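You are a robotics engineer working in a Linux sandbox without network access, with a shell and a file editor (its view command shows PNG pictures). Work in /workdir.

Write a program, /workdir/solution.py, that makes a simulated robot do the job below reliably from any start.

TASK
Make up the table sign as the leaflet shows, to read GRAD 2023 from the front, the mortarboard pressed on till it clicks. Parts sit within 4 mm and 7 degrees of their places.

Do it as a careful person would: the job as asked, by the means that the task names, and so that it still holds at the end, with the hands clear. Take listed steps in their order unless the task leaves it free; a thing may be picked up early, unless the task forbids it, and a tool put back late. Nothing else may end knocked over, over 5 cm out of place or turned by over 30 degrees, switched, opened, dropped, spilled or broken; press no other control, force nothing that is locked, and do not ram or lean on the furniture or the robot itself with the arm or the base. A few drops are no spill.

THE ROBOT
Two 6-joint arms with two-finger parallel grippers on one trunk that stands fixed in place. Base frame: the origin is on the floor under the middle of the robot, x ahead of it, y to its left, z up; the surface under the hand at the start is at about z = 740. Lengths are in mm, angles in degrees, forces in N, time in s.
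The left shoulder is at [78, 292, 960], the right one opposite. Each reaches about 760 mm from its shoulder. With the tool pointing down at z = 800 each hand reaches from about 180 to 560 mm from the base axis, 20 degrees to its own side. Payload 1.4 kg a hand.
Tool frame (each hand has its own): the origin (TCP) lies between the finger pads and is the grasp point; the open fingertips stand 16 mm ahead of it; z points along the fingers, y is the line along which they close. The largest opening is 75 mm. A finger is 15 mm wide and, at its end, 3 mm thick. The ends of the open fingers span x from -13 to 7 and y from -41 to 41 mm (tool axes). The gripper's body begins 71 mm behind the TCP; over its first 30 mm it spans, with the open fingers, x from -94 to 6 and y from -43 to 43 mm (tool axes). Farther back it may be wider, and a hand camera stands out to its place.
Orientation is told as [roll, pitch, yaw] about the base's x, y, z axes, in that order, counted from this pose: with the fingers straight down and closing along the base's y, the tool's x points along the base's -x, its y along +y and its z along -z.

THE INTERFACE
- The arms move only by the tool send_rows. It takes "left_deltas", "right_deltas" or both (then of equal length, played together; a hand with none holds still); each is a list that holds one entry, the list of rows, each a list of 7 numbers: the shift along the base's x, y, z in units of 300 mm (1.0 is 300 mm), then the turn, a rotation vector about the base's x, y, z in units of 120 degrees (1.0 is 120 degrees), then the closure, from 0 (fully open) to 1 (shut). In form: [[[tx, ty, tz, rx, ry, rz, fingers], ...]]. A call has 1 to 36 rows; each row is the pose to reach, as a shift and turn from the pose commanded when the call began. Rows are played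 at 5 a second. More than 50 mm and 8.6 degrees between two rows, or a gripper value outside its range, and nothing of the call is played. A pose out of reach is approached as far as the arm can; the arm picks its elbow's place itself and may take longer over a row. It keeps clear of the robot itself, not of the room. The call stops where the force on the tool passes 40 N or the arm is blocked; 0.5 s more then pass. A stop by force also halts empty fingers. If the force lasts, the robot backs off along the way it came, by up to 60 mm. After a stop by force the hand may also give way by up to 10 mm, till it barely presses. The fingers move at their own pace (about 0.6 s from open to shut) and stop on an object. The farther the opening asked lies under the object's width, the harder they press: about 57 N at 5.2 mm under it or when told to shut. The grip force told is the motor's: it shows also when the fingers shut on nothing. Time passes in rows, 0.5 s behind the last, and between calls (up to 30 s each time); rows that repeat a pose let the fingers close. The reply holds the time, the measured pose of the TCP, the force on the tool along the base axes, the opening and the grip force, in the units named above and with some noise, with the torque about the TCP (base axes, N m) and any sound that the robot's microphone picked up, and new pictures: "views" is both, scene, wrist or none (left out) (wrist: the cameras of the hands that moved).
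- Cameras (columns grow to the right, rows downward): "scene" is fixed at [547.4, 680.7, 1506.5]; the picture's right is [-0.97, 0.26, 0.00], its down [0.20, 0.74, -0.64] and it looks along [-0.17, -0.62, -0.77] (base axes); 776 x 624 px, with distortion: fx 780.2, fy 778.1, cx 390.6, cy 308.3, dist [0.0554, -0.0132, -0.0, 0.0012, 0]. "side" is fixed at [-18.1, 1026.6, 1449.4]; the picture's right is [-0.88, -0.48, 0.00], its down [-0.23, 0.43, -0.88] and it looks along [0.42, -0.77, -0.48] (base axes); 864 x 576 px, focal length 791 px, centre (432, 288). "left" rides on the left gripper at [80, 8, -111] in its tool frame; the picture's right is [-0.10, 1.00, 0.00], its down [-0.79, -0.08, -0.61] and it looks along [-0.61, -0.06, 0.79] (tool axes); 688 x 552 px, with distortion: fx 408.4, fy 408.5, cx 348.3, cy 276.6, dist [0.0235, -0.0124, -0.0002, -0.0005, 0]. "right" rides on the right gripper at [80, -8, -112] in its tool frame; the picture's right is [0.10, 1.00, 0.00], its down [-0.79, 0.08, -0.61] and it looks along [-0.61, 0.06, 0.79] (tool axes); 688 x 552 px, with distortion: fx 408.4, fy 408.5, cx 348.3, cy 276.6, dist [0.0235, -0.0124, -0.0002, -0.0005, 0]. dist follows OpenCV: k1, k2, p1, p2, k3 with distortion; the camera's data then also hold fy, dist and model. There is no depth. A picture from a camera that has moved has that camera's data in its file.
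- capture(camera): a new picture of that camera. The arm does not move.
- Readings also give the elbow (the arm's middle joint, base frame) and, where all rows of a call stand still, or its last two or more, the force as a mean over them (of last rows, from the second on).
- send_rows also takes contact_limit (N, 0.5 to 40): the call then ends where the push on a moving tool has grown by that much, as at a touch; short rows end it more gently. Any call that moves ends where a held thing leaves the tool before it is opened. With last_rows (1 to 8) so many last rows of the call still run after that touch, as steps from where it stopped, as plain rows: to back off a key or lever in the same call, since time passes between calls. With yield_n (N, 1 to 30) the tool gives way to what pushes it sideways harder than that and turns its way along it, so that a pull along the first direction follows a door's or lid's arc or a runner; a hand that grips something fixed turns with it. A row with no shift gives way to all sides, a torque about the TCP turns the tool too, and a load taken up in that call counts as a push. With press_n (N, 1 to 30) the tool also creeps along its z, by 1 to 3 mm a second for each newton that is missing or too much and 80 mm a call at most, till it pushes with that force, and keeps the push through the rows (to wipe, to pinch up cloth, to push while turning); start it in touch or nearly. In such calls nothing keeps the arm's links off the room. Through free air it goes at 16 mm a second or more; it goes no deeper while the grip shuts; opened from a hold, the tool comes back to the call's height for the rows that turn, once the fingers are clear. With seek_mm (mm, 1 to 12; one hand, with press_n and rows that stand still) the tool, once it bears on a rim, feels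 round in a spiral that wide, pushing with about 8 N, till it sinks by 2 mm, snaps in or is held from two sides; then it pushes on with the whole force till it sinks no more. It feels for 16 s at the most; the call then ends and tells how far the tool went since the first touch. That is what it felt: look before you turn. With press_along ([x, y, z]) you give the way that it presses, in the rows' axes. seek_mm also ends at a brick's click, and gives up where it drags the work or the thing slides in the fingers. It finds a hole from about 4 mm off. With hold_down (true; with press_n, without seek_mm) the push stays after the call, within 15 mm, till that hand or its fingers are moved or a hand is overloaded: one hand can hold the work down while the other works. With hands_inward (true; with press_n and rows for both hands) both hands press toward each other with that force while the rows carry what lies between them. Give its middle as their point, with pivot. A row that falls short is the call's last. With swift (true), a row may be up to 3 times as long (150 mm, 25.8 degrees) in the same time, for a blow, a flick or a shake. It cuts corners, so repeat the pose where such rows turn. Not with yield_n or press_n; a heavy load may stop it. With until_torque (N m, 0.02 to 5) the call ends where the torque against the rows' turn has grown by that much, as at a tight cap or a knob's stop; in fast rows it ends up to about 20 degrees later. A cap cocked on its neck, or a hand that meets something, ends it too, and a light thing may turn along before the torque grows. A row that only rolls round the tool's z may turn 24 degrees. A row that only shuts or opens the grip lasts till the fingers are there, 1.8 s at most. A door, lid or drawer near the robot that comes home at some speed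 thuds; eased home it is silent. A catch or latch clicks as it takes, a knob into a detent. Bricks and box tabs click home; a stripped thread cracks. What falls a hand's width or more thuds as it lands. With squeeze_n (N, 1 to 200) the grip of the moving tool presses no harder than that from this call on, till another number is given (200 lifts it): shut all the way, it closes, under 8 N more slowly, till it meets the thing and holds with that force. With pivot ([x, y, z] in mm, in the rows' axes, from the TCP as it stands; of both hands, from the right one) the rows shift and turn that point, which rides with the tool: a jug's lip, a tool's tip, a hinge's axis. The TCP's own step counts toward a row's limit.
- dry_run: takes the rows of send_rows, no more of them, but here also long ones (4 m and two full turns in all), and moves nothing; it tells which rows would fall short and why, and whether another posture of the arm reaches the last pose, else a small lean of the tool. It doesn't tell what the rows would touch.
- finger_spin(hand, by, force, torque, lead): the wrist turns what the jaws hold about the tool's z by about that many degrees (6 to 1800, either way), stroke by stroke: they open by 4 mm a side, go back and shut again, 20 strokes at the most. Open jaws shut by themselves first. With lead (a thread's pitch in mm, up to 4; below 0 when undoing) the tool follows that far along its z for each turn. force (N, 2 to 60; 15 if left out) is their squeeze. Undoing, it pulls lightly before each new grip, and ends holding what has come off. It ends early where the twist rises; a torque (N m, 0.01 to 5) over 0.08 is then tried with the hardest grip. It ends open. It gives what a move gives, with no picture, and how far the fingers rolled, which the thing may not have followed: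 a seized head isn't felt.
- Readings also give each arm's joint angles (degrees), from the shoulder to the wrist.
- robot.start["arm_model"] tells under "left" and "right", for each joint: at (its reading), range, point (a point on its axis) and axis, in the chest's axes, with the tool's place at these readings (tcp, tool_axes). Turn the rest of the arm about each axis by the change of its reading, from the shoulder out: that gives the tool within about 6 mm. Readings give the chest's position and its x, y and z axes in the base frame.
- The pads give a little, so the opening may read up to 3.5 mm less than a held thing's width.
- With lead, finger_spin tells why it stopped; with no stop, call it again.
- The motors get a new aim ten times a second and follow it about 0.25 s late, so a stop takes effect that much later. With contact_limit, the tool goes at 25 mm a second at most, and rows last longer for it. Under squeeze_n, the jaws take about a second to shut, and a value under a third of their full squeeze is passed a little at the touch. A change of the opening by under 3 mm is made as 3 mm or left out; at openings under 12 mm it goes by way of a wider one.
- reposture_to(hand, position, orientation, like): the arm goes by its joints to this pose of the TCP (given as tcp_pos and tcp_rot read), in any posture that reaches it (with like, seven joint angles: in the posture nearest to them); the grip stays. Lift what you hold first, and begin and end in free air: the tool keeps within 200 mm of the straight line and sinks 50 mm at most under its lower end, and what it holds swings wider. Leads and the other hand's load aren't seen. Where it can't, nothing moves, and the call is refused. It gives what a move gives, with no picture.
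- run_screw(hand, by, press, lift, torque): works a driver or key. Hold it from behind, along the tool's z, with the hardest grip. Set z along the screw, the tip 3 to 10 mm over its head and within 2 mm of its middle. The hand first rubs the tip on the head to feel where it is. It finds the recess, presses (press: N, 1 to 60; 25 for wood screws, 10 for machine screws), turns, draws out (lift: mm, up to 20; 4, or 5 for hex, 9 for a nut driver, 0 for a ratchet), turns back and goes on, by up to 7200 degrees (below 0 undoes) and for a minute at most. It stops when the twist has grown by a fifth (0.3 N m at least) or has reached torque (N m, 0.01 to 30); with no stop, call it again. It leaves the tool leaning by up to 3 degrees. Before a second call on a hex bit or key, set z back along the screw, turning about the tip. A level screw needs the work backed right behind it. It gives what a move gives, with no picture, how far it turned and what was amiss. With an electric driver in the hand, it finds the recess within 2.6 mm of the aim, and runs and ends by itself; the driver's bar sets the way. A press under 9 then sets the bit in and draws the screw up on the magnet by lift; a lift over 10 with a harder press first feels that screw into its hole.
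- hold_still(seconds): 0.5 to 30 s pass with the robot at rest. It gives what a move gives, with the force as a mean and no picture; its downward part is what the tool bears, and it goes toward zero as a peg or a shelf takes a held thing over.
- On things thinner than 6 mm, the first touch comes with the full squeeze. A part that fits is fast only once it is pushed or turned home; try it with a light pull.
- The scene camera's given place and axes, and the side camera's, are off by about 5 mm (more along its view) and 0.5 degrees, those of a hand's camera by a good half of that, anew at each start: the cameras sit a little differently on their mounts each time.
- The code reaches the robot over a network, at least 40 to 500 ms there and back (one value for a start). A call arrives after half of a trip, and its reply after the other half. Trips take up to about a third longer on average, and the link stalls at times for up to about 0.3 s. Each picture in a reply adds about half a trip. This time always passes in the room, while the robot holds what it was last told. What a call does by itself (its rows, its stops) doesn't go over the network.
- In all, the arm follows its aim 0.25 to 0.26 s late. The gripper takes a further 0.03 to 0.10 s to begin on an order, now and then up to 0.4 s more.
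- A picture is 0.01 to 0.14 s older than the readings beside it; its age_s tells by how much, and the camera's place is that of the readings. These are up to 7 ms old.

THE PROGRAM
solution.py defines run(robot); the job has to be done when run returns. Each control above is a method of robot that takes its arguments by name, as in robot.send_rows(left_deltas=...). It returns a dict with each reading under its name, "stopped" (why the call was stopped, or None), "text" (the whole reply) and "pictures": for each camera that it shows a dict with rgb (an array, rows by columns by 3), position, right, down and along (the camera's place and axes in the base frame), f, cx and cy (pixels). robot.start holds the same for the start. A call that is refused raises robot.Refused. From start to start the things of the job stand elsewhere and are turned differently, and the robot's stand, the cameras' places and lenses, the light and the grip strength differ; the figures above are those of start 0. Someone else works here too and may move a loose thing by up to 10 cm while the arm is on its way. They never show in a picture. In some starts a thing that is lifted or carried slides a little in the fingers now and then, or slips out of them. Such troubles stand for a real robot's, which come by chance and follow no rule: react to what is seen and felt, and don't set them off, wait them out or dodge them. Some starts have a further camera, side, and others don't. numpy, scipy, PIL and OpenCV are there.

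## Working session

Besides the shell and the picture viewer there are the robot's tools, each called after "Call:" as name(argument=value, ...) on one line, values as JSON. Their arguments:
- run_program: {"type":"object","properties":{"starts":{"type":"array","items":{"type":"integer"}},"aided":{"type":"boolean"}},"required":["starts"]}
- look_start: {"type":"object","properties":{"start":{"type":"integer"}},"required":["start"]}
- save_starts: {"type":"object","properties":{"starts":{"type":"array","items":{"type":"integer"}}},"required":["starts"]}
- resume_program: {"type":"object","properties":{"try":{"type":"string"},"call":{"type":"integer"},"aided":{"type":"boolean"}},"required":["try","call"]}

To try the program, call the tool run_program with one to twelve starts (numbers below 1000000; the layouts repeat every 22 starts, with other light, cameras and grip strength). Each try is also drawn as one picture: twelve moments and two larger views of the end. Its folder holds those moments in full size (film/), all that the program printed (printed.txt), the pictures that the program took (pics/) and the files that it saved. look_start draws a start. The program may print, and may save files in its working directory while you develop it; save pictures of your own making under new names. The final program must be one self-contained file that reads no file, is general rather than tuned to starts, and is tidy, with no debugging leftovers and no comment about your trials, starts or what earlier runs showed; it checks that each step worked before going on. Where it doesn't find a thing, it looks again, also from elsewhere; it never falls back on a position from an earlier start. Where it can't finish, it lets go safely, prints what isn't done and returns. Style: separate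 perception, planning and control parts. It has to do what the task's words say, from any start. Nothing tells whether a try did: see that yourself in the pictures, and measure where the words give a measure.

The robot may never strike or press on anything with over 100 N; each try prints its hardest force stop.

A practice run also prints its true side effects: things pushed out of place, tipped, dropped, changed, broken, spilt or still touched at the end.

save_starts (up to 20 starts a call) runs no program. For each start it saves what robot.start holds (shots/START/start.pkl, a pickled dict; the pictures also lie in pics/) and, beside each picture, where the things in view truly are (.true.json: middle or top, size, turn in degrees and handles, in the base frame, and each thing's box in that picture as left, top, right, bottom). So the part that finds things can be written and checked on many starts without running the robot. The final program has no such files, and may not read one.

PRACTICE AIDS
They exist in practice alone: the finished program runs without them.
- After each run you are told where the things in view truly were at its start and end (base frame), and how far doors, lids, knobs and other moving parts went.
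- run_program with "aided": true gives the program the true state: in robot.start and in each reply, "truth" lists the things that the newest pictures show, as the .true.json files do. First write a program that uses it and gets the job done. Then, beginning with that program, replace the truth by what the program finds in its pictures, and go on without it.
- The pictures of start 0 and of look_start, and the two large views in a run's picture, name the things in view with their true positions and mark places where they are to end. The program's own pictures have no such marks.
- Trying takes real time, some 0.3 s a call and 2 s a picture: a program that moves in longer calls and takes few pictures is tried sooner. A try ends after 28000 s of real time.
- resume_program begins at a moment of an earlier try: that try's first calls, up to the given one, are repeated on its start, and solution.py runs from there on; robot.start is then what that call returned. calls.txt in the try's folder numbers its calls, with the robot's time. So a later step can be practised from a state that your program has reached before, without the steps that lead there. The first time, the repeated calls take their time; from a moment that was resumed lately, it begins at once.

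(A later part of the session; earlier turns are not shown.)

```bash
cd /workdir && cat src/e_world.py
```

```text
# ======================================================================================
# Perception: where everything is
# ======================================================================================

# Standard deviations of a pose's step: shifts along x, y, z and turns about them.
ON_TABLE = (20, 20, 0.15, 0.1, 0.1, 20)
NUDGED = (2, 2, 0.01, 0.01, 0.01, 2)
ANY_WAY = (5, 5, 5, 6, 6, 6)
IN_SEAT = (0.3, 0.2, 1.5, 1, 1, 1)
WANDER = (0.7, 0.7, 0.7, 0.18, 0.18, 0.18)
FIT_FLOOR = (0.08, 0.08, 0.25, 0.08, 0.08, 0.05)

TABLE_AREA = ((130, -690), (820, 690))
GOOD_FIT, SURE_FIT, GOOD_LIKENESS = 0.55, 0.85, 0.6
VAGUE = 7.0


def variances(deviations):
    return np.diag(np.square(deviations, dtype=float))


class Frame:
    """A camera or a thing: a pose that is known against a parent, or against the base."""

    def __init__(self, parent=None, local=None):
        self.parent, self.local = parent, local

    @property
    def pose(self):
        return self.local if self.parent is None else self.parent.pose @ self.local


class Thing(Frame):
    def __init__(self, kind):
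        super().__init__()
        self.kind, self.shape = kind, shape_of(kind)
        self.colour = {"plinth": NAVY, "cap": BLACK}.get(kind, GOLD if kind.isalpha() else WHITE)
        self.handled = False

    @property
    def known(self):
        return self.local is not None and (self.parent is None or isinstance(self.parent, Arm)
                                           or self.parent.known)

    @property
    def middle(self):
        return apply(self.pose, self.shape.centre)


class Estimator:
    """A Kalman filter over poses and over the arms' errors, six numbers to a block."""

    def __init__(self):
        self.blocks = {}
        self.covariance = np.zeros((0, 0))

    def add(self, owner, name, deviations):
        size = len(self.covariance)
        self.blocks[owner, name] = slice(size, size + 6)
        self.covariance = np.pad(self.covariance, (0, 6))
        self.loosen(owner, name, variances(deviations))

    def loosen(self, owner, name, covariance, keep=1.0):
        """Keeps that share of what is known of a block, and adds to its uncertainty."""
        block = self.blocks[owner, name]
        self.covariance[block] *= keep
        self.covariance[:, block] *= keep
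        self.covariance[block, block] += covariance

    def jacobian(self, frame):
        """How a frame's pose in the base depends on the blocks."""
        J = np.zeros((6, len(self.covariance)))
        if isinstance(frame, Arm):
            joints = tool_jacobian(frame.hand, frame.q)
            J[:, self.blocks[frame, "offsets"]] = joints
            J[:, self.blocks[frame, "flex"]] = joints * gravity_levers(frame.hand, frame.q)
            J[:, self.blocks[frame, "base"]] = lever(frame.read[:3, 3] - frame.base[:3, 3])
            J[:, self.blocks[frame, "wander"]] = np.eye(6)
        elif frame.parent is None:
            J[:, self.blocks[frame, "local"]] = np.eye(6)
        else:
            parent = frame.parent.pose
            J = lever(parent[:3, :3] @ frame.local[:3, 3]) @ self.jacobian(frame.parent)
            J[:, self.blocks[frame, "local"]] = in_axes(parent)
        return J

    def relative(self, frame, viewer):
        """A frame's pose in the viewer's frame, and how that depends on the blocks."""
        seen, eye = frame.pose, viewer.pose
        J = self.jacobian(frame) - lever(seen[:3, 3] - eye[:3, 3]) @ self.jacobian(viewer)
        return inverse(eye) @ seen, in_axes(eye).T @ J

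    def predict(self, frame, viewer):
        T, J = self.relative(frame, viewer)
        return T, J @ self.covariance @ J.T + 1e-6 * np.eye(6)

    @staticmethod
    def _softened(fit):
        soften = np.linalg.inv(np.eye(6) + fit.information @ variances(FIT_FLOOR))
        return soften @ fit.information, soften @ fit.gradient

    def surprise(self, frame, viewer, fit):
        """The squared Mahalanobis distance between a fit and what was expected."""
        T, expected = self.predict(frame, viewer)
        H, gradient = self._softened(fit)
        pull = H @ difference(fit.pose, T) + gradient
        return pull @ np.linalg.solve(H @ expected @ H + H + 1e-4 * np.eye(6), pull)

    def absorb(self, frame, viewer, fit):
        H, gradient = self._softened(fit)
        total = np.zeros(len(self.covariance))
        for _ in range(2):
            T, J = self.relative(frame, viewer)
            spread = self.covariance @ J.T
            gain = spread @ np.linalg.inv(np.eye(6) + H @ J @ spread)
            step = gain @ (H @ (difference(fit.pose, T) + J @ total) + gradient) - total
            total += step
            for (owner, name), block in self.blocks.items():
                value = getattr(owner, name)
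                if value is not None and step[block].any():
                    setattr(owner, name,
                            nudged(value, step[block]) if value.ndim == 2 else value + step[block])
        self.covariance -= gain @ H @ spread.T
        self.covariance = (self.covariance + self.covariance.T) / 2


class World:
    """The arms, cameras and things, kept up to date from readings and pictures."""

    def __init__(self, start):
        self.random = np.random.default_rng(0)
        self.filter = Estimator()
        self.arms = {hand: Arm(hand) for hand in HANDS}
        for arm in self.arms.values():
            arm.take(start)
            self.filter.add(arm, "offsets", (1.0, 0.8, 0.8, 1.8, 1.8, 1.8))
            self.filter.add(arm, "flex", (0.01, 0.1, 0.1, 0.2, 0.25, 0.1))
            self.filter.add(arm, "base", (5, 5, 4, 0.5, 0.5, 0.5))
            self.filter.add(arm, "wander", WANDER)
        self.plinth = Thing("plinth")
        self.parts = [Thing(kind) for kind, _ in SEATS]
        self.things = [self.plinth] + self.parts
        for thing in self.things:
            self.filter.add(thing, "local", ON_TABLE)
        self.leaflet = Thing("leaflet")
        self.cameras = {}
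        for name, data in start["pictures"].items():
            self._add_camera(Picture(name, data))

    def _add_camera(self, picture):
        arm = self.arms.get(picture.camera)
        camera = self.cameras[picture.camera] = Frame(arm, picture.told)
        if arm is None:
            self.filter.add(camera, "local", (7, 7, 7, 0.5, 0.5, 0.5))
            return
        camera.local = inverse(arm.read) @ picture.told
        self.filter.add(camera, "local", (3.5, 2.5, 3.5, 0.25, 0.25, 0.25))
        fit = fit_fingers(picture, arm.opening, *self.filter.predict(arm, camera), self.random)
        if fit.score > GOOD_FIT:
            self.filter.absorb(arm, camera, fit)

    def take(self, reply):
        """Takes in the arms' readings; what was learnt of an arm's small errors fades as it moves."""
        for arm in self.arms.values():
            before = arm.q
            arm.take(reply)
            keep = np.exp(-abs(arm.q - before).max() / 25 - 0.01)
            arm.wander = arm.wander * keep
            self.filter.loosen(arm, "wander", (1 - keep ** 2) * variances(WANDER), keep)
            part = self.held(arm.hand)
            if part is not None:
                self.filter.loosen(part, "local", 0.01 * self._stir(part))

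    def put(self, thing, parent, local, deviations):
        """Gives a thing a new pose; the deviations are in its parent's axes."""
        thing.parent, thing.local = parent, local
        self.filter.loosen(thing, "local", variances(deviations), keep=0.0)

    def lose(self, thing):
        thing.parent = thing.local = None

    def attach(self, part, hand, grasp):
        """A hand has shut on a part, which squares it and centres it between the pads."""
        local = inverse(self.arms[hand].pose) @ part.pose
        local = turn(np.cross(local[:3, :3] @ grasp[:3, 1], Y) / RAD) @ local
        local = shift(y=-(local @ grasp)[1, 3]) @ local
        self.put(part, self.arms[hand], local, (2, 0.4, 2, 0.8, 3, 0.8))
        part.handled = True

    def held(self, hand):
        return next((part for part in self.parts if part.parent is self.arms[hand]), None)

    def occupant(self, step):
        """The part that sits in the seat of a step as it should, or None."""
        kind, seat = SEATS[step]
        middle = shift(*shape_of(kind).centre)
        return next((part for part in self.parts if part.kind == kind and part.parent is self.plinth
                     and is_near(part.local @ middle, seat @ middle, 3.2, 6.0)), None)

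    def bodies(self, without=()):
        """The shapes and poses of the things whose place is known."""
        return [(thing.shape, thing.pose) for thing in self.things + [self.leaflet]
                if thing.known and thing not in without]

    # ----- Following things from picture to picture

    def develop(self, camera, data):
        picture = Picture(camera, data)
        if camera in HANDS:
            tool = inverse(self.cameras[camera].local)
            picture.hide([apply(tool, points)
                          for points in gripper_screens(camera, self.arms[camera].opening)])
        return picture

    def _screens(self, picture, without=()):
        """What may hide things from the camera, in its frame."""
        bodies = self.bodies(without) + [body for hand, arm in self.arms.items()
                                         if hand != picture.camera for body in arm.bodies()]
        back = inverse(self.cameras[picture.camera].pose)
        return [(shape, back @ T) for shape, T in bodies]

    def _in_view(self, picture, thing):
        """Points of a thing that are in plain view, and their share of the side that it shows."""
        T = inverse(self.cameras[picture.camera].pose) @ thing.pose
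        points, normals = (part[::len(part) // 150] for part in thing.shape.surface)
        points = apply(T, points)
        points = points[((normals @ T[:3, :3].T) * points).sum(1) < 0]
        shown = points[picture.shows(points)]
        shown = shown[~hidden(shown, self._screens(picture, [thing]), 1.0)]
        return shown, len(shown) / max(len(points), 1)

    def share_in_view(self, picture, thing):
        return self._in_view(picture, thing)[1]

    def observe(self, picture, first=()):
        """Brings the world up to date with a picture, and tells how well each thing in it fits."""
        scores = {}
        seated = [self.occupant(step) for step in range(len(SEATS))]
        others = [thing for thing in self.things if thing.known and thing not in [*seated, *first]]
        # Things in full view go first: a piece of a thing is easily taken for another piece.
        others.sort(key=lambda thing: self.share_in_view(picture, thing) < 0.8)
        for thing in [*first, *others]:
            share = self.share_in_view(picture, thing) if thing.known else 0
            least = 0.12 if thing in first or thing is self.plinth else 0.5
            if share < least or (share < 0.8 and thing in others and self._is_vague(picture, thing)):
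                continue
            score = self._refit(picture, thing, persist=thing in first)
            if score:
                scores[thing] = score
                if thing.kind == "cap":
                    self._find_tassel(picture, thing)
            elif (share > 0.6 and thing not in seated and thing.parent in (None, *scores)
                  and self._is_gone(picture, thing)):
                self.lose(thing)
        for part in seated if scores.get(self.plinth, 0) > 0.7 else ():
            if part is not None and self._lacks_paint(picture, part):
                self.lose(part)
        self.search(picture)
        return scores

    def _lacks_paint(self, picture, part):
        """Whether a seated part's place is in view and doesn't have its colour."""
        points, share = self._in_view(picture, part)
        if share < 0.6:
            return False
        bright, yellow = picture.tones_at(points[None], 1.0)[0].T
        painted = {GOLD: yellow > 0.3, WHITE: bright + yellow > -0.9, BLACK: bright < -0.2}
        return painted[part.colour].mean() < 0.25

    def _is_vague(self, picture, thing):
        covariance = self.filter.predict(thing, self.cameras[picture.camera])[1]
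        return covariance[0, 0] + covariance[1, 1] > VAGUE ** 2

    def _look_for(self, picture, thing, within):
        """How like a thing the picture is near its place, and where it shows the thing's middle."""
        back = inverse(self.cameras[picture.camera].pose)
        shape = thing.shape
        patch = Patch(picture, apply(back, thing.middle), shape.radius + within, shape.grain,
                      back[:3, 2], self._screens(picture, [thing]))
        likeness, found = patch.match(shape, back @ thing.pose)
        return likeness, found - patch.centre, patch.axes[:, :2]

    def _is_gone(self, picture, thing):
        likeness, offset, _ = self._look_for(picture, thing, 10)
        return likeness < GOOD_LIKENESS - 0.1 or np.linalg.norm(offset) > 12

    def _narrowed(self, picture, thing, T, covariance):
        """A vague pose and its covariance, once the thing's look has been matched in the picture."""
        likeness, offset, axes = self._look_for(picture, thing, 45)
        if likeness < GOOD_LIKENESS:
            return T, covariance
        H = axes.T @ lever(T[:3, :3] @ thing.shape.centre)[:3]
        gain = covariance @ H.T @ np.linalg.inv(H @ covariance @ H.T + thing.shape.grain ** 2 * np.eye(2))
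        return nudged(T, gain @ axes.T @ offset), covariance - gain @ H @ covariance

    def _find_tassel(self, picture, cap):
        """Turns the square cap by quarters till its cord lies where the picture shows it."""
        T = inverse(self.cameras[picture.camera].pose) @ cap.pose
        cord = lattice((-1.5, -25, BOARD_TOP + 0.5), (1.5, -9, BOARD_TOP + 0.5), 0.75)
        cords = apply(T @ rot_z([0, 90, 180, 270]), cord)
        points = cords.reshape(-1, 3)
        shown = picture.shows(points) & ~hidden(points, self._screens(picture, [cap]), 1.0)
        yellow = picture.tones_at(cords, 0.5)[..., 1] * shown.reshape(4, -1)
        yellow = np.percentile(yellow, 80, axis=1)
        if T[:3, 2] @ T[:3, 3] < 0 and yellow.max() > np.sort(yellow)[-2] + 0.2:
            cap.local = cap.local @ rot_z(90 * yellow.argmax())

    def _stir(self, thing):
        """How a thing may have been nudged or have slid, in its parent's axes."""
        if thing.parent is self.plinth:
            return variances((0.4, 0.3, 2.5, 1.2, 1.2, 0.8))
        if thing.parent is not None:
            return variances((2.5, 0.2, 2.5, 0.5, 5, 0.5))
        return variances(NUDGED if lies_flat(thing) else ANY_WAY)

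    def _refit(self, picture, thing, persist):
        """Fits a thing near its pose, farther off only if need be, and gives the fit's score."""
        camera = self.cameras[picture.camera]
        screens = self._screens(picture, [thing])
        T, covariance = self.filter.predict(thing, camera)
        if self._is_vague(picture, thing):
            T, covariance = self._narrowed(picture, thing, T, covariance)
        axes = in_axes(inverse(camera.pose) @ (thing.parent.pose if thing.parent else np.eye(4)))
        stir = self._stir(thing)
        # Seen edge on, a character fits wrong poses nearly as well as its own.
        edge_on = thing.kind in OUTLINES and abs(unit(apply(T, thing.shape.centre)) @ T[:3, 1]) < 0.3
        best = None
        for widen in (0.05,) if edge_on else (0.1, 1, 4, 9) if persist else (0.1, 1):
            loose = covariance + widen * axes @ stir @ axes.T
            fit = fit_shape(picture, thing.shape, T, loose, screens, self.random)
            if fit is None:
                break
            if best is None or fit.score > best.score + 0.07:
                best = fit
            if best.score > 0.72:
                break
        if best is None or best.score < GOOD_FIT:
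            return 0.0
        for _ in range(3):
            if self.filter.surprise(thing, camera, best) < 30:
                break
            if edge_on:
                return 0.0
            self.filter.loosen(thing, "local", stir)
            stir = 4 * stir
        self.filter.absorb(thing, camera, best)
        return best.score

    # ----- Searching for things

    def search(self, picture):
        """Looks in the seats and all over the table for the things whose place isn't known."""
        for step, (kind, seat) in enumerate(SEATS):
            part = next((part for part in self.parts if part.kind == kind and part.handled
                         and part.local is None), None)
            if part is not None and self.plinth.known and self.occupant(step) is None:
                self.put(part, self.plinth, seat, IN_SEAT)
                if self.share_in_view(picture, part) < 0.4 or self._refit(picture, part, False) < 0.65:
                    self.lose(part)
        for colour in (NAVY, GOLD, WHITE, BLACK):
            group = [thing for thing in self.things if thing.colour == colour]
            for spot in self._spots(picture, colour) if any(t.local is None for t in group) else ():
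                wanted = [thing for thing in group if thing.local is None]
                if not wanted or any(shape.distance(apply(inverse(T), spot[None]))[0] < 5
                                     for shape, T in self.bodies()):
                    continue
                kind, fit, flat = self.identify(picture, spot, group, wanted)
                thing = next((thing for thing in wanted if thing.kind == kind), None)
                if thing is not None:
                    self._enter(picture, thing, fit, flat)

    def confirm(self, picture, thing):
        """Whether a close picture bears out what a thing is and how it lies; if not, it is put right."""
        group = [one for one in self.things if one.colour == thing.colour]
        kind, fit, flat = self.identify(picture, thing.middle, group, [thing], without=[thing])
        if kind == thing.kind:
            found = self.cameras[picture.camera].pose @ fit.pose
            if any(is_near(T, thing.pose, 6, 10) for T in found @ thing.shape.symmetries):
                return True
        self.lose(thing)
        loose = [one for one in group if one.kind == kind and one.parent is None]
        if loose:
            self._enter(picture, min(loose, key=lambda one: one.known), fit, flat)
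        return False

    def _enter(self, picture, thing, fit, flat):
        camera = self.cameras[picture.camera]
        T = camera.pose @ fit.pose
        if flat:
            self.put(thing, None, laid_flat(thing.shape, T), ON_TABLE)
        else:
            self.put(thing, None, T, (20, 20, 8, 15, 15, 20))
        self.filter.absorb(thing, camera, fit)
        if thing.kind == "cap":
            self._find_tassel(picture, thing)

    def _spots(self, picture, colour):
        """Places on the table where the picture shows unexplained patches of a colour."""
        eye = self.cameras[picture.camera].pose
        step = 6
        xs, ys = (np.arange(low, high, step) for low, high in zip(*TABLE_AREA))
        table = np.stack(np.meshgrid(xs, ys, [TABLE_Z + 1], indexing="ij"), -1)[:, :, 0]
        points = apply(inverse(eye), table)
        free = picture.shows(points)
        free[free] = ~hidden(points[free], self._screens(picture), 3.0)
        bright, yellow = np.moveaxis(picture.tones_at(points, 3.0), -1, 0)
        plain = free & (abs(bright) < 0.5) & (abs(yellow) < 0.2)
        bright = bright - (ndimage.gaussian_filter(bright * plain, 10)
                           / (ndimage.gaussian_filter(1.0 * plain, 10) + 0.01))
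        likely, width, least, height = {
            NAVY: ((yellow < -0.22) & (bright < -0.3), 7, 0.3, 50),
            GOLD: (yellow > 0.4, 3, 0.2, 12),
            WHITE: ((bright > 0.2) & (abs(yellow) < 0.3), 2.5, 0.1, 15),
            BLACK: ((bright < -0.5) & (abs(yellow) < 0.22), 3, 0.4, 18)}[colour]
        density = ndimage.gaussian_filter(1.0 * (likely & free), width)
        peaks = (density == ndimage.maximum_filter(density, int(3 * width))) & (density > least)
        spots = table[peaks][np.argsort(-density[peaks])]
        spots += (eye[:3, 3] - spots) * height / (eye[2, 3] - TABLE_Z)
        return spots[:14]

    def identify(self, picture, spot, group, wanted, without=()):
        """Which kind of the group lies at a spot, with its fit and whether it lies flat."""
        camera = self.cameras[picture.camera]
        back = inverse(camera.pose)
        screens = self._screens(picture, without)
        first = group[0].shape
        patch = Patch(picture, apply(back, spot), 1.6 * first.radius, first.grain, back[:3, 2],
                      screens)
        handled = {thing.kind for thing in wanted if thing.handled}
        matches = []
        for kind in dict.fromkeys(thing.kind for thing in group):
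            shape = shape_of(kind)
            for rest in shape.rests if kind in handled else shape.rests[:1]:
                turns = rot_z(np.arange(0, 360, 12)) @ rest
                tried = [(*patch.match(shape, back @ turned), turned) for turned in turns]
                tried.sort(key=lambda match: -match[0])
                matches += [(*match, kind) for match in tried[:2]]
        matches.sort(key=lambda match: -match[0])
        best = (0, None, None, False)
        for likeness, middle, turned, kind in matches[:4]:
            if likeness < max(GOOD_LIKENESS - 0.15, matches[0][0] - 0.12):
                break
            shape = shape_of(kind)
            ray = apply(camera.pose, middle) - camera.pose[:3, 3]
            height = apply(shape.resting(turned), shape.centre)[2]
            middle = camera.pose[:3, 3] + ray * (height - camera.pose[2, 3]) / ray[2]
            for flat in (True, False) if kind in handled else (True,):
                fit = self._fit_new(picture, shape, shape.resting(turned, *middle[:2]), flat, screens)
                if fit is None or fit.score < GOOD_FIT:
                    continue
                likeness = patch.match(shape, fit.pose)[0]
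                merit = likeness + 0.5 * fit.score - 0.05 * (not flat)
                if likeness > GOOD_LIKENESS and merit > best[0]:
                    best = (merit, kind, fit, flat)
        return best[1:]

    def _fit_new(self, picture, shape, T, flat, screens):
        camera = self.cameras[picture.camera]
        eye = camera.pose
        middle = apply(T, shape.centre)
        J = lever(middle - eye[:3, 3]) @ self.filter.jacobian(camera)
        # The match has fixed the middle on a ray: what the camera's error leaves open is the
        # depth along that ray and the lean.
        error = J @ self.filter.covariance @ J.T
        ray = unit(middle - eye[:3, 3])
        slide = np.diag([0.0, 0, 0, 1, 1, 0])
        slide[:3, 2] = ray / ray[2]
        reach = 1.5 * shape.grain
        covariance = slide @ error @ slide.T + variances(
            (reach, reach, 0.2, 0.2, 0.2, 5) if flat else (reach, reach, 6, 12, 12, 6))
        axes = in_axes(eye).T @ lever(T[:3, 3] - middle)
        return fit_shape(picture, shape, inverse(eye) @ T, axes @ covariance @ axes.T, screens,
                         self.random)

    def find_leaflet(self, pictures):
        """Places the leaflet where its pale margin stands out best from what lies round it."""
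        sides = [((0, -200), (0, 200), (-1, 0)), ((297, -200), (297, 200), (1, 0)),
                 ((10, -210), (287, -210), (0, -1)), ((10, 210), (287, 210), (0, 1))]
        rim = np.vstack([np.linspace(a, b, 12) for a, b, _ in sides])
        outward = np.repeat([normal for _, _, normal in sides], 12, axis=0)

        def contrast(places, gap):
            T = rot_z(places[:, 2]) @ rot_y(30)
            T[:, :3, 3] = np.c_[places[:, :2], np.full(len(places), TABLE_Z)]
            sheets = [np.c_[np.zeros(len(rim)), (rim + sign * gap * outward)[:, ::-1]]
                      for sign in (-1, 1)]
            total = np.zeros(len(places))
            for picture in pictures:
                back = inverse(self.cameras[picture.camera].pose) @ T
                inner, outer = (apply(back, sheet) for sheet in sheets)
                step = (picture.tones_at(inner, gap) - picture.tones_at(outer, gap)).sum(-1)
                total += (np.clip(step, -0.2, 0.4) * picture.shows(inner) * picture.shows(outer)).sum(1)
            return total

        places = lattice((560, -320, -24), (800, 320, 24), 12)
        for gap in (14, 8, 5):
            merit = contrast(places, gap)
            best = places[np.argsort(-merit)[:12]]
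            places = (best[:, None] + lattice((-1, -1, -1), (1, 1, 1), 0.5) * (0.7 * gap, 0.7 * gap,
                                                                               0.4 * gap)).reshape(-1, 3)
        if merit.max() > 6:
            self.leaflet.local = shift(*best[0, :2], TABLE_Z) @ rot_z(best[0, 2])


def nearest_rest(shape, T):
    """The way of resting that a pose is nearest to, and the angle from it."""
    cosines = [rest[2, :3] @ T[2, :3] for rest in shape.rests]
    return shape.rests[np.argmax(cosines)], np.arccos(min(max(cosines), 1.0)) / RAD


def laid_flat(shape, T):
    """The resting pose on the table that is nearest to a pose."""
    rest, _ = nearest_rest(shape, T)
    spin = T[:3, :3] @ rest[:3, :3].T
    angle = heading((spin[0, 0] + spin[1, 1], spin[1, 0] - spin[0, 1]))
    return shape.resting(rot_z(angle) @ rest, *apply(T, shape.centre)[:2])


def lies_flat(thing):
    return is_near(thing.pose, laid_flat(thing.shape, thing.pose), 2, 2)
```

```bash
cd /workdir && cat src/f_space.py src/h_control.py
```

```text
# ======================================================================================
# Planning: room to move
# ======================================================================================

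FAR = 60.0
TRANSIT_GAP = 22.0
ARM_BERTH = 18.0
PARKED = np.array([-20.0, -5.0, 100.0, 78.0, 90.0, -20.0])

Load = collections.namedtuple("Load", "shape local")


def block(low, high):
    return Shape(low, high, lambda points: box_distance(points, low, high)), np.eye(4)


# The table, the robot's stand and trunk, and the wall.
FIXTURES = [block((-900, -1500, 0), (1500, 1500, TABLE_Z)),
            block((-900, -560, 0), (170, 560, 880)),
            block((-900, -520, 0), (140, 520, 1020)),
            block((950, -1500, 0), (1500, 1500, 2500))]


def swollen(shape, by):
    return Shape(shape.low - by, shape.high + by, lambda points: shape.distance(points) - by)


def gaps_to(bodies, points, radii=0.0):
    """For each stack of balls, how far it is from the nearest of the bodies, up to FAR."""
    reach = FAR + np.max(radii)
    radii = np.broadcast_to(radii, points.shape[:-1])
    gaps = np.full(len(points), FAR)
    lows, highs = points.min(1), points.max(1)
    for shape, T in bodies:
        corners = apply(T, shell(shape.low, shape.high, 1e9))
        near = ((lows < corners.max(0) + reach) & (highs > corners.min(0) - reach)).all(1)
        local = apply(inverse(T), points[near])
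        gap = box_distance(local, shape.low, shape.high) - radii[near]
        close = gap < FAR / 2
        gap[close] = shape.distance(local[close]) - radii[near][close]
        gaps[near] = np.minimum(gaps[near], gap.min(1))
    return gaps


def gripper_gaps(bodies, tools, opening):
    """The clearance of a gripper at a stack of poses; its rear is given a wider berth."""
    balls = gripper_balls(round(opening))
    berth = 0.03 * np.linalg.norm(balls[:, [0, 2]] - (0, 16), axis=1)
    return gaps_to(bodies, apply(tools, balls[:, :3]), balls[:, 3] + berth)


class Space:
    """The room that an arm has among some bodies, with its opening and what it holds."""

    def __init__(self, arm, bodies, opening, load=None):
        self.arm, self.bodies, self.opening, self.load = arm, bodies + FIXTURES, opening, load

    def gaps(self, qs):
        """The clearance at each row of joint readings."""
        frames = self.arm.frames(qs)
        elbow, end, wrist = frames[1:4, :, :3, 3]
        motor = wrist + 58 * frames[2, :, :3, 0]
        links = np.stack([0.5 * elbow + 0.5 * end, 0.25 * elbow + 0.75 * end, end, wrist, motor], 1)
        gaps = np.minimum(gripper_gaps(self.bodies, frames[-1], self.opening),
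                          gaps_to(self.bodies, links, 55.0))
        if self.load is not None:
            hull = apply(frames[-1] @ self.load.local, self.load.shape.hull)
            gaps = np.minimum(gaps, gaps_to(self.bodies, hull))
        return gaps

    def raised(self, q):
        """Readings that hold the tool higher than q does, and nearer the shoulder."""
        T = self.arm.frames(q)[-1]
        inward = unit((60, 300 * side_of(self.arm.hand), T[2, 3]) - T[:3, 3])
        moves = [shift(*(up * Z + back * inward)) @ T
                 for up, back in ((50, 0), (110, 0), (110, 60), (180, 60), (0, 80))]
        qs = self.arm.angles(np.array(moves + [T @ shift(z=-70)]))
        return list(qs[joint_room(qs) > 2])

    def route(self, goal, random):
        """Joint readings to pass, in straight legs, from here to the goal; None if barred."""
        start = self.arm.q
        ends = np.array([start, goal])
        end_gaps = self.gaps(ends)
        end_points = self.arm.frames(ends)[-1][:, :3, 3]

        def is_free(a, b):
            qs = np.linspace(a, b, int(abs(b - a).max() / 2.5) + 2)
            away = np.linalg.norm(self.arm.frames(qs)[-1][:, None, :3, 3] - end_points, axis=-1)
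            needed = np.minimum(TRANSIT_GAP, (0.8 * end_gaps - 1 + 0.25 * away).min(1))
            return np.all(self.gaps(qs) >= needed)

        vias = self.raised(start) + self.raised(goal) + self.raised((start + goal) / 2) + [PARKED]
        for extra in (0, 25, 60):
            drawn = (random.uniform(np.minimum(start, goal) - 25, np.maximum(start, goal) + 25,
                                    (4 * extra + 1, 6)))
            drawn = drawn[(joint_room(drawn) > 5) & (self.gaps(drawn) > TRANSIT_GAP)][:extra]
            route = shortest_route([start, goal] + vias + list(drawn), is_free)
            if route is not None:
                return route
        return None


def shortest_route(nodes, is_free):
    """The shortest way from the first node to the second, testing legs only as they are needed."""
    nodes = np.array(nodes)
    lengths = np.linalg.norm((nodes[:, None] - nodes) * (1, 1, 1, 0.6, 0.6, 0.3), axis=-1) + 10
    tested = set()
    for _ in range(150):
        before = csgraph.dijkstra(lengths, indices=0, return_predecessors=True)[1]
        if before[1] < 0:
            break
        chain = [1]
        while chain[0] != 0:
            chain.insert(0, before[chain[0]])
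        for leg in set(zip(chain, chain[1:])) - tested:
            if not is_free(*nodes[list(leg)]):
                lengths[leg] = lengths[leg[::-1]] = 0
                break
            tested.add(leg)
        else:
            return nodes[chain[1:]]
    return None


# ======================================================================================
# Planning: ways to take hold
# ======================================================================================

TIP_HEIGHT = 3.0

# The tool's pose in the thing's frame, the width that it grips, the opening with which it comes
# and goes, and a cost.
Grasp = collections.namedtuple("Grasp", "local width opening cost")


def jaws(point, closing, outward, width, gapes, cost=0.0, pad=9.0):
    """The grasps, either way round, that pinch a point from the outward side."""
    return [Grasp(pose(np.c_[np.cross(outward, y), y, -outward], point + pad * outward), width,
                  min(width + gape, FULL_OPENING), cost + 3.0 * i)
            for y in (closing, -closing) for i, gape in enumerate(gapes)]


def leaning(axis, toward, angle):
    return axis * np.cos(angle * RAD) + toward * np.sin(angle * RAD)


@functools.lru_cache(None)
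def seating_grasps(kind):
    """The grasps with which a part can be set in its seat."""
    if kind == "cap":
        middle = Z * (BOARD_LOW + BOARD_TOP) / 2
        return [grasp for lean in range(-50, 51, 10) for grasp in
                jaws(middle, X, leaning(Z, Y, lean), 2 * BOARD, (21, 10), abs(lean) / 8, pad=5.0)]
    top = Z * (shape_of(kind).high[2] - 9)
    return [grasp for lean in range(-40, 41, 10) for grasp in
            jaws(top, Y, leaning(Z, X, lean), 2 * HALF_THICKNESS, (14,), abs(lean) / 5, pad=0.0)]


@functools.lru_cache(None)
def picking_grasps(kind):
    """The grasps with which a part can be taken from the table, however it rests."""
    grasps = list(seating_grasps(kind))
    if kind == "cap":
        for angle, lean in itertools.product((-50, 50), range(-40, 41, 20)):
            closing = leaning(X, Y, angle)
            outward = leaning(-Z, np.cross(Z, closing), lean)
            grasps += jaws(Z * 2.5, closing, outward, 2 * CROWN, (20,), 5.0)
        for side, lean in itertools.product((-X, X), range(0, 51, 10)):
            beside_tassel = Z * (BOARD_LOW + BOARD_TOP) / 2 + 14 * side
            grasps += jaws(beside_tassel, Y, leaning(Z, side, lean), 2 * BOARD, (21,), 8.0, pad=5.0)
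        return grasps
    half, _, height = shape_of(kind).high
    for face, lean in itertools.product((-Y, Y), (*range(-50, 41, 10), 45, 50)):
        depth = TIP_HEIGHT - HALF_THICKNESS + 7 * (np.cos(lean * RAD) + abs(np.sin(lean * RAD)))
        for z, cost in ((FOOT / 2 + 1, 0.0), (height - 0.75 * half, 6.0)):
            grasps += jaws(z * Z + depth * face, X, leaning(face, -Z, lean), 2 * half, (22, 10),
                           cost + abs(lean - 20) / 15)
    for angle in range(50, 311, 20):
        foot = np.array([(half - 10) * np.sin(angle * RAD), 0, FOOT / 2 + 1])
        grasps += jaws(foot, Y, leaning(Z, X, angle), 2 * HALF_THICKNESS, (20,), 3.0, pad=5.0)
    return grasps


@functools.lru_cache(None)
def sliding_grasps():
    """The grasps by which the plinth is slid: across its upper tier, or between two slots."""
    grasps = []
    for lean in range(-45, 46, 15):
        for x in range(-120, 121, 40):
            grasps += jaws(np.array([x, 30, UPPER_TIER - 14]), Y, leaning(Z, X, lean), 60.0, (15,),
                           abs(x) / 20)
        for x in (-66, 0, 66) if abs(lean) >= 30 else ():
            grasps += jaws(np.array([x, 30, UPPER_TIER + 3.5]), X, leaning(Z, Y, lean), 13.4, (24,),
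                           6 + abs(x) / 10)
    return grasps


# ======================================================================================
# Control
# ======================================================================================

# The longest shift and turn of a row.
BRISK, STEADY, GENTLE = (36.0, 7.5), (14.0, 3.0), (4.0, 1.0)
MOST_ROWS = 36
# How stiffly each joint follows its aim, in N m a radian.
STIFFNESS = np.array([80.0, 80.0, 80.0, 10.0, 10.0, 10.0])


class Trouble(Exception):
    """A step didn't work."""


def friction_lag(hand, q, way):
    """How far friction keeps each joint behind its aim as it turns one way or the other."""
    load = abs(gravity_levers(hand, q))
    return ((0.16, 0, 0, 0.26, 0.28, 0.22)
            + load * np.where(way > 0, (0, 0.28, 0.21, 0.3, 0.3, 0), (0, 0.4, 0.31, 0.3, 0.3, 0)))


def spaced(start, end, pose_at, pace):
    """The points of a straight line at which the tool's poses are no more than a row apart."""
    count = 1
    while True:
        points = np.linspace(start, end, count + 1)
        poses = [pose_at(point) for point in points]
        excess = np.max([np.divide(apart(a, b), pace) for a, b in zip(poses, poses[1:])])
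        if excess <= 1:
            return list(points[1:])
        count = max(count + 1, int(count * excess))


class Rig:
    """Moves the arms and takes pictures, and keeps the world up to date with the replies."""

    def __init__(self, robot, world, planner):
        self.robot, self.world, self.planner, self.arms = robot, world, planner, world.arms
        self.aims = {hand: arm.read for hand, arm in self.arms.items()}
        self.aim_is_exact = dict.fromkeys(HANDS, False)
        self.openings = dict.fromkeys(HANDS, FULL_OPENING)
        self.widths = {}
        self.clicked = False

    def _take(self, reply):
        self.world.take(reply)
        self.clicked |= any(word in str(reply.get("heard")) for word in ("click", "snap"))
        for hand in HANDS:
            part = self.world.held(hand)
            if part is not None and abs(self.arms[hand].opening - self.widths[hand]) > 4:
                self.world.lose(part)
                raise Trouble(f"the {part.kind} slipped from the {hand} hand")

    def play(self, hand, poses):
        """Sends the aim through some poses, as they are read."""
        for first in range(0, len(poses), MOST_ROWS):
            chunk = poses[first:first + MOST_ROWS]
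            steps = np.array([difference(T, self.aims[hand]) for T in chunk])
            closure = np.full(len(chunk), 1 - self.openings[hand] / FULL_OPENING)
            rows = np.c_[steps[:, :3] / 300, steps[:, 3:] / 120, closure]
            reply = self.robot.send_rows(**{hand + "_deltas": [rows.tolist()]})
            self.aims[hand] = chunk[-1]
            stop = reply["stopped"] or next((key for key in reply if "out of reach" in key), None)
            try:
                self._take(reply)
            finally:
                if stop:
                    self.aims[hand], self.aim_is_exact[hand] = self.arms[hand].read, False
            if stop:
                raise Trouble(f"the {hand} arm didn't get there: {stop}")

    def _follow(self, hand, qs):
        """Moves through joint readings, aiming ahead of each joint by its friction."""
        last = self.arms[hand].q
        lead = np.nan_to_num(joint_angles(hand, self.aims[hand]) - last)
        if not np.all(joint_room(np.array(qs)) > -10):
            raise Trouble(f"the {hand} arm can't reach")
        aims = []
        for q in qs:
            way = np.sign(q - last) * (abs(q - last) > 0.03)
            lag = friction_lag(hand, q, way)
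            lead = np.where(way == 0, lead, way * np.clip(way * lead, 0.9 * lag, 2.2 * lag))
            last = np.where(way == 0, last, q)
            aims.append(tool_pose(hand, last + lead))
        poses, before = [], self.aims[hand]
        for aim in aims:
            poses += [between(before, aim, share)
                      for share in spaced(0, 1, functools.partial(between, before, aim), (48, 8.4))]
            before = aim
        self.play(hand, poses + poses[-1:] * 2)

    def _fix_aim(self, hand):
        """Rows count from the last aim, which isn't told after a stop: this sets it anew."""
        T = self.arms[hand].read
        orientation = Rotation.from_matrix((T @ DOWN)[:3, :3]).as_euler("xyz", degrees=True)
        try:
            reply = self.robot.reposture_to(hand=hand, position=T[:3, 3].tolist(),
                                            orientation=orientation.tolist())
        except self.robot.Refused:
            return
        self.aims[hand], self.aim_is_exact[hand] = T, True
        self._take(reply)

    def travel(self, hand, q, opening=None):
        """Goes to joint readings by a free route, opening as asked on the way."""
        arm = self.arms[hand]
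        if not self.aim_is_exact[hand] and arm.pose[2, 3] > TABLE_Z + 40:
            self._fix_aim(hand)
        opening = self.openings[hand] if opening is None else opening
        route = self.planner.route(hand, q, max(opening, arm.opening))
        if route is None:
            raise Trouble(f"no free route for the {hand} arm")
        self.openings[hand] = opening
        qs, pose_at = [], functools.partial(tool_pose, hand)
        for start, end in zip([arm.q, *route], route):
            leg = [start] + spaced(start, end, pose_at, BRISK)
            qs += [0.65 * start + 0.35 * leg[1], *leg[1:-1], 0.35 * leg[-2] + 0.65 * end, end]
        self._follow(hand, qs)

    def park(self, hand):
        if abs(self.arms[hand].q - PARKED).max() > 3:
            self.travel(hand, PARKED)

    def glide(self, hand, T, pace=STEADY):
        """Moves the tool in a straight line to a true pose."""
        arm = self.arms[hand]
        pose_at = functools.partial(between, arm.pose, T)
        shares = [0.0] + spaced(0, 1, pose_at, pace)
        shares.insert(-1, 0.3 * shares[-2] + 0.7)
        qs = arm.angles(np.array([pose_at(share) for share in shares]))
        self._follow(hand, list(qs[1:] - qs[0] + arm.q))

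    def settle(self, hand, T, tolerance, point=(0.0, 0.0, 0.0), slack=1.0):
        """Glides to a pose, and corrects till a point of the tool is within a tolerance of its place.

        Its height may be off by slack times as much.
        """
        for count in range(6):
            now = self.arms[hand].pose
            miss = np.linalg.norm((apply(now, point) - apply(T, point)) / (1, 1, slack))
            if miss < tolerance * (1 + 0.1 * count) and apart(now, T)[1] < 0.6 + tolerance / 2:
                return
            if count >= 2 and apart(now, T)[0] > 14 - 1.5 * count:
                raise Trouble(f"the {hand} hand is held up")
            self.glide(hand, T)

    def drag(self, hand, T):
        """Glides to a pose against a load, aiming beyond it by as much as the tool falls short."""
        arm, aim = self.arms[hand], T
        for _ in range(3):
            self.glide(hand, aim)
            aim = nudged(aim, difference(T, arm.pose))
            if is_near(arm.pose, T, 10, 4) or not joint_room(arm.angles(aim)) > 0:
                return

    def set_opening(self, hand, opening):
        self.openings[hand] = opening
        self.play(hand, [self.aims[hand]] * 4)

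    def grip(self, hand, width):
        """Shuts the fingers, and tells whether they hold something of that width."""
        self.set_opening(hand, 0.0)
        self.widths[hand] = self.arms[hand].opening
        return -5 < self.widths[hand] - width < 2.5

    def _aim_for_force(self, hand, point):
        """The soft joints turn an aim beyond the pose into a force at a point of the tool: this
        gives the function from that force to the aim."""
        arm = self.arms[hand]
        levers = (lever(arm.pose[:3, :3] @ point) @ tool_jacobian(hand, arm.q))[:3] / RAD / 1000
        q = joint_angles(hand, self.aims[hand])
        return lambda force: tool_pose(hand, q + force @ levers / STIFFNESS / RAD)

    def wiggle(self, hand, point, down=7.0, sideways=0.7):
        """Pushes down lightly at a point of the tool while urging it round in circles."""
        aim = self._aim_for_force(hand, point)
        shares = np.clip(np.minimum(np.arange(24) / 6, np.arange(21, -3, -1) / 3), 0, 1)
        self.play(hand, [aim(apply(rot_z(45 * i), share * np.array([sideways, 0, -down])))
                         for i, share in enumerate(shares)])

    def press(self, hand, point, forces):
        """Presses straight down with one force after another till something clicks, and eases off."""
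        aim = self._aim_for_force(hand, point)

        def ramp(start, end):
            return [aim(-force * Z) for force in np.linspace(start, end, int(abs(end - start) / 2.5) + 2)]

        before = 0.0
        for force in forces:
            self.play(hand, ramp(before, force) + ramp(force, force))
            before = force
            if self.clicked:
                break
        self.play(hand, ramp(before, 0) + ramp(0, 0))

    def picture(self, camera):
        return self.world.develop(camera, self.robot.capture(camera=camera)["pictures"][camera])

    def look(self, cameras, first=()):
        """Takes pictures, and gives the best fit of each thing that they show."""
        scores = {}
        for camera in cameras:
            for thing, score in self.world.observe(self.picture(camera), first).items():
                scores[thing] = max(score, scores.get(thing, 0))
        return scores
```

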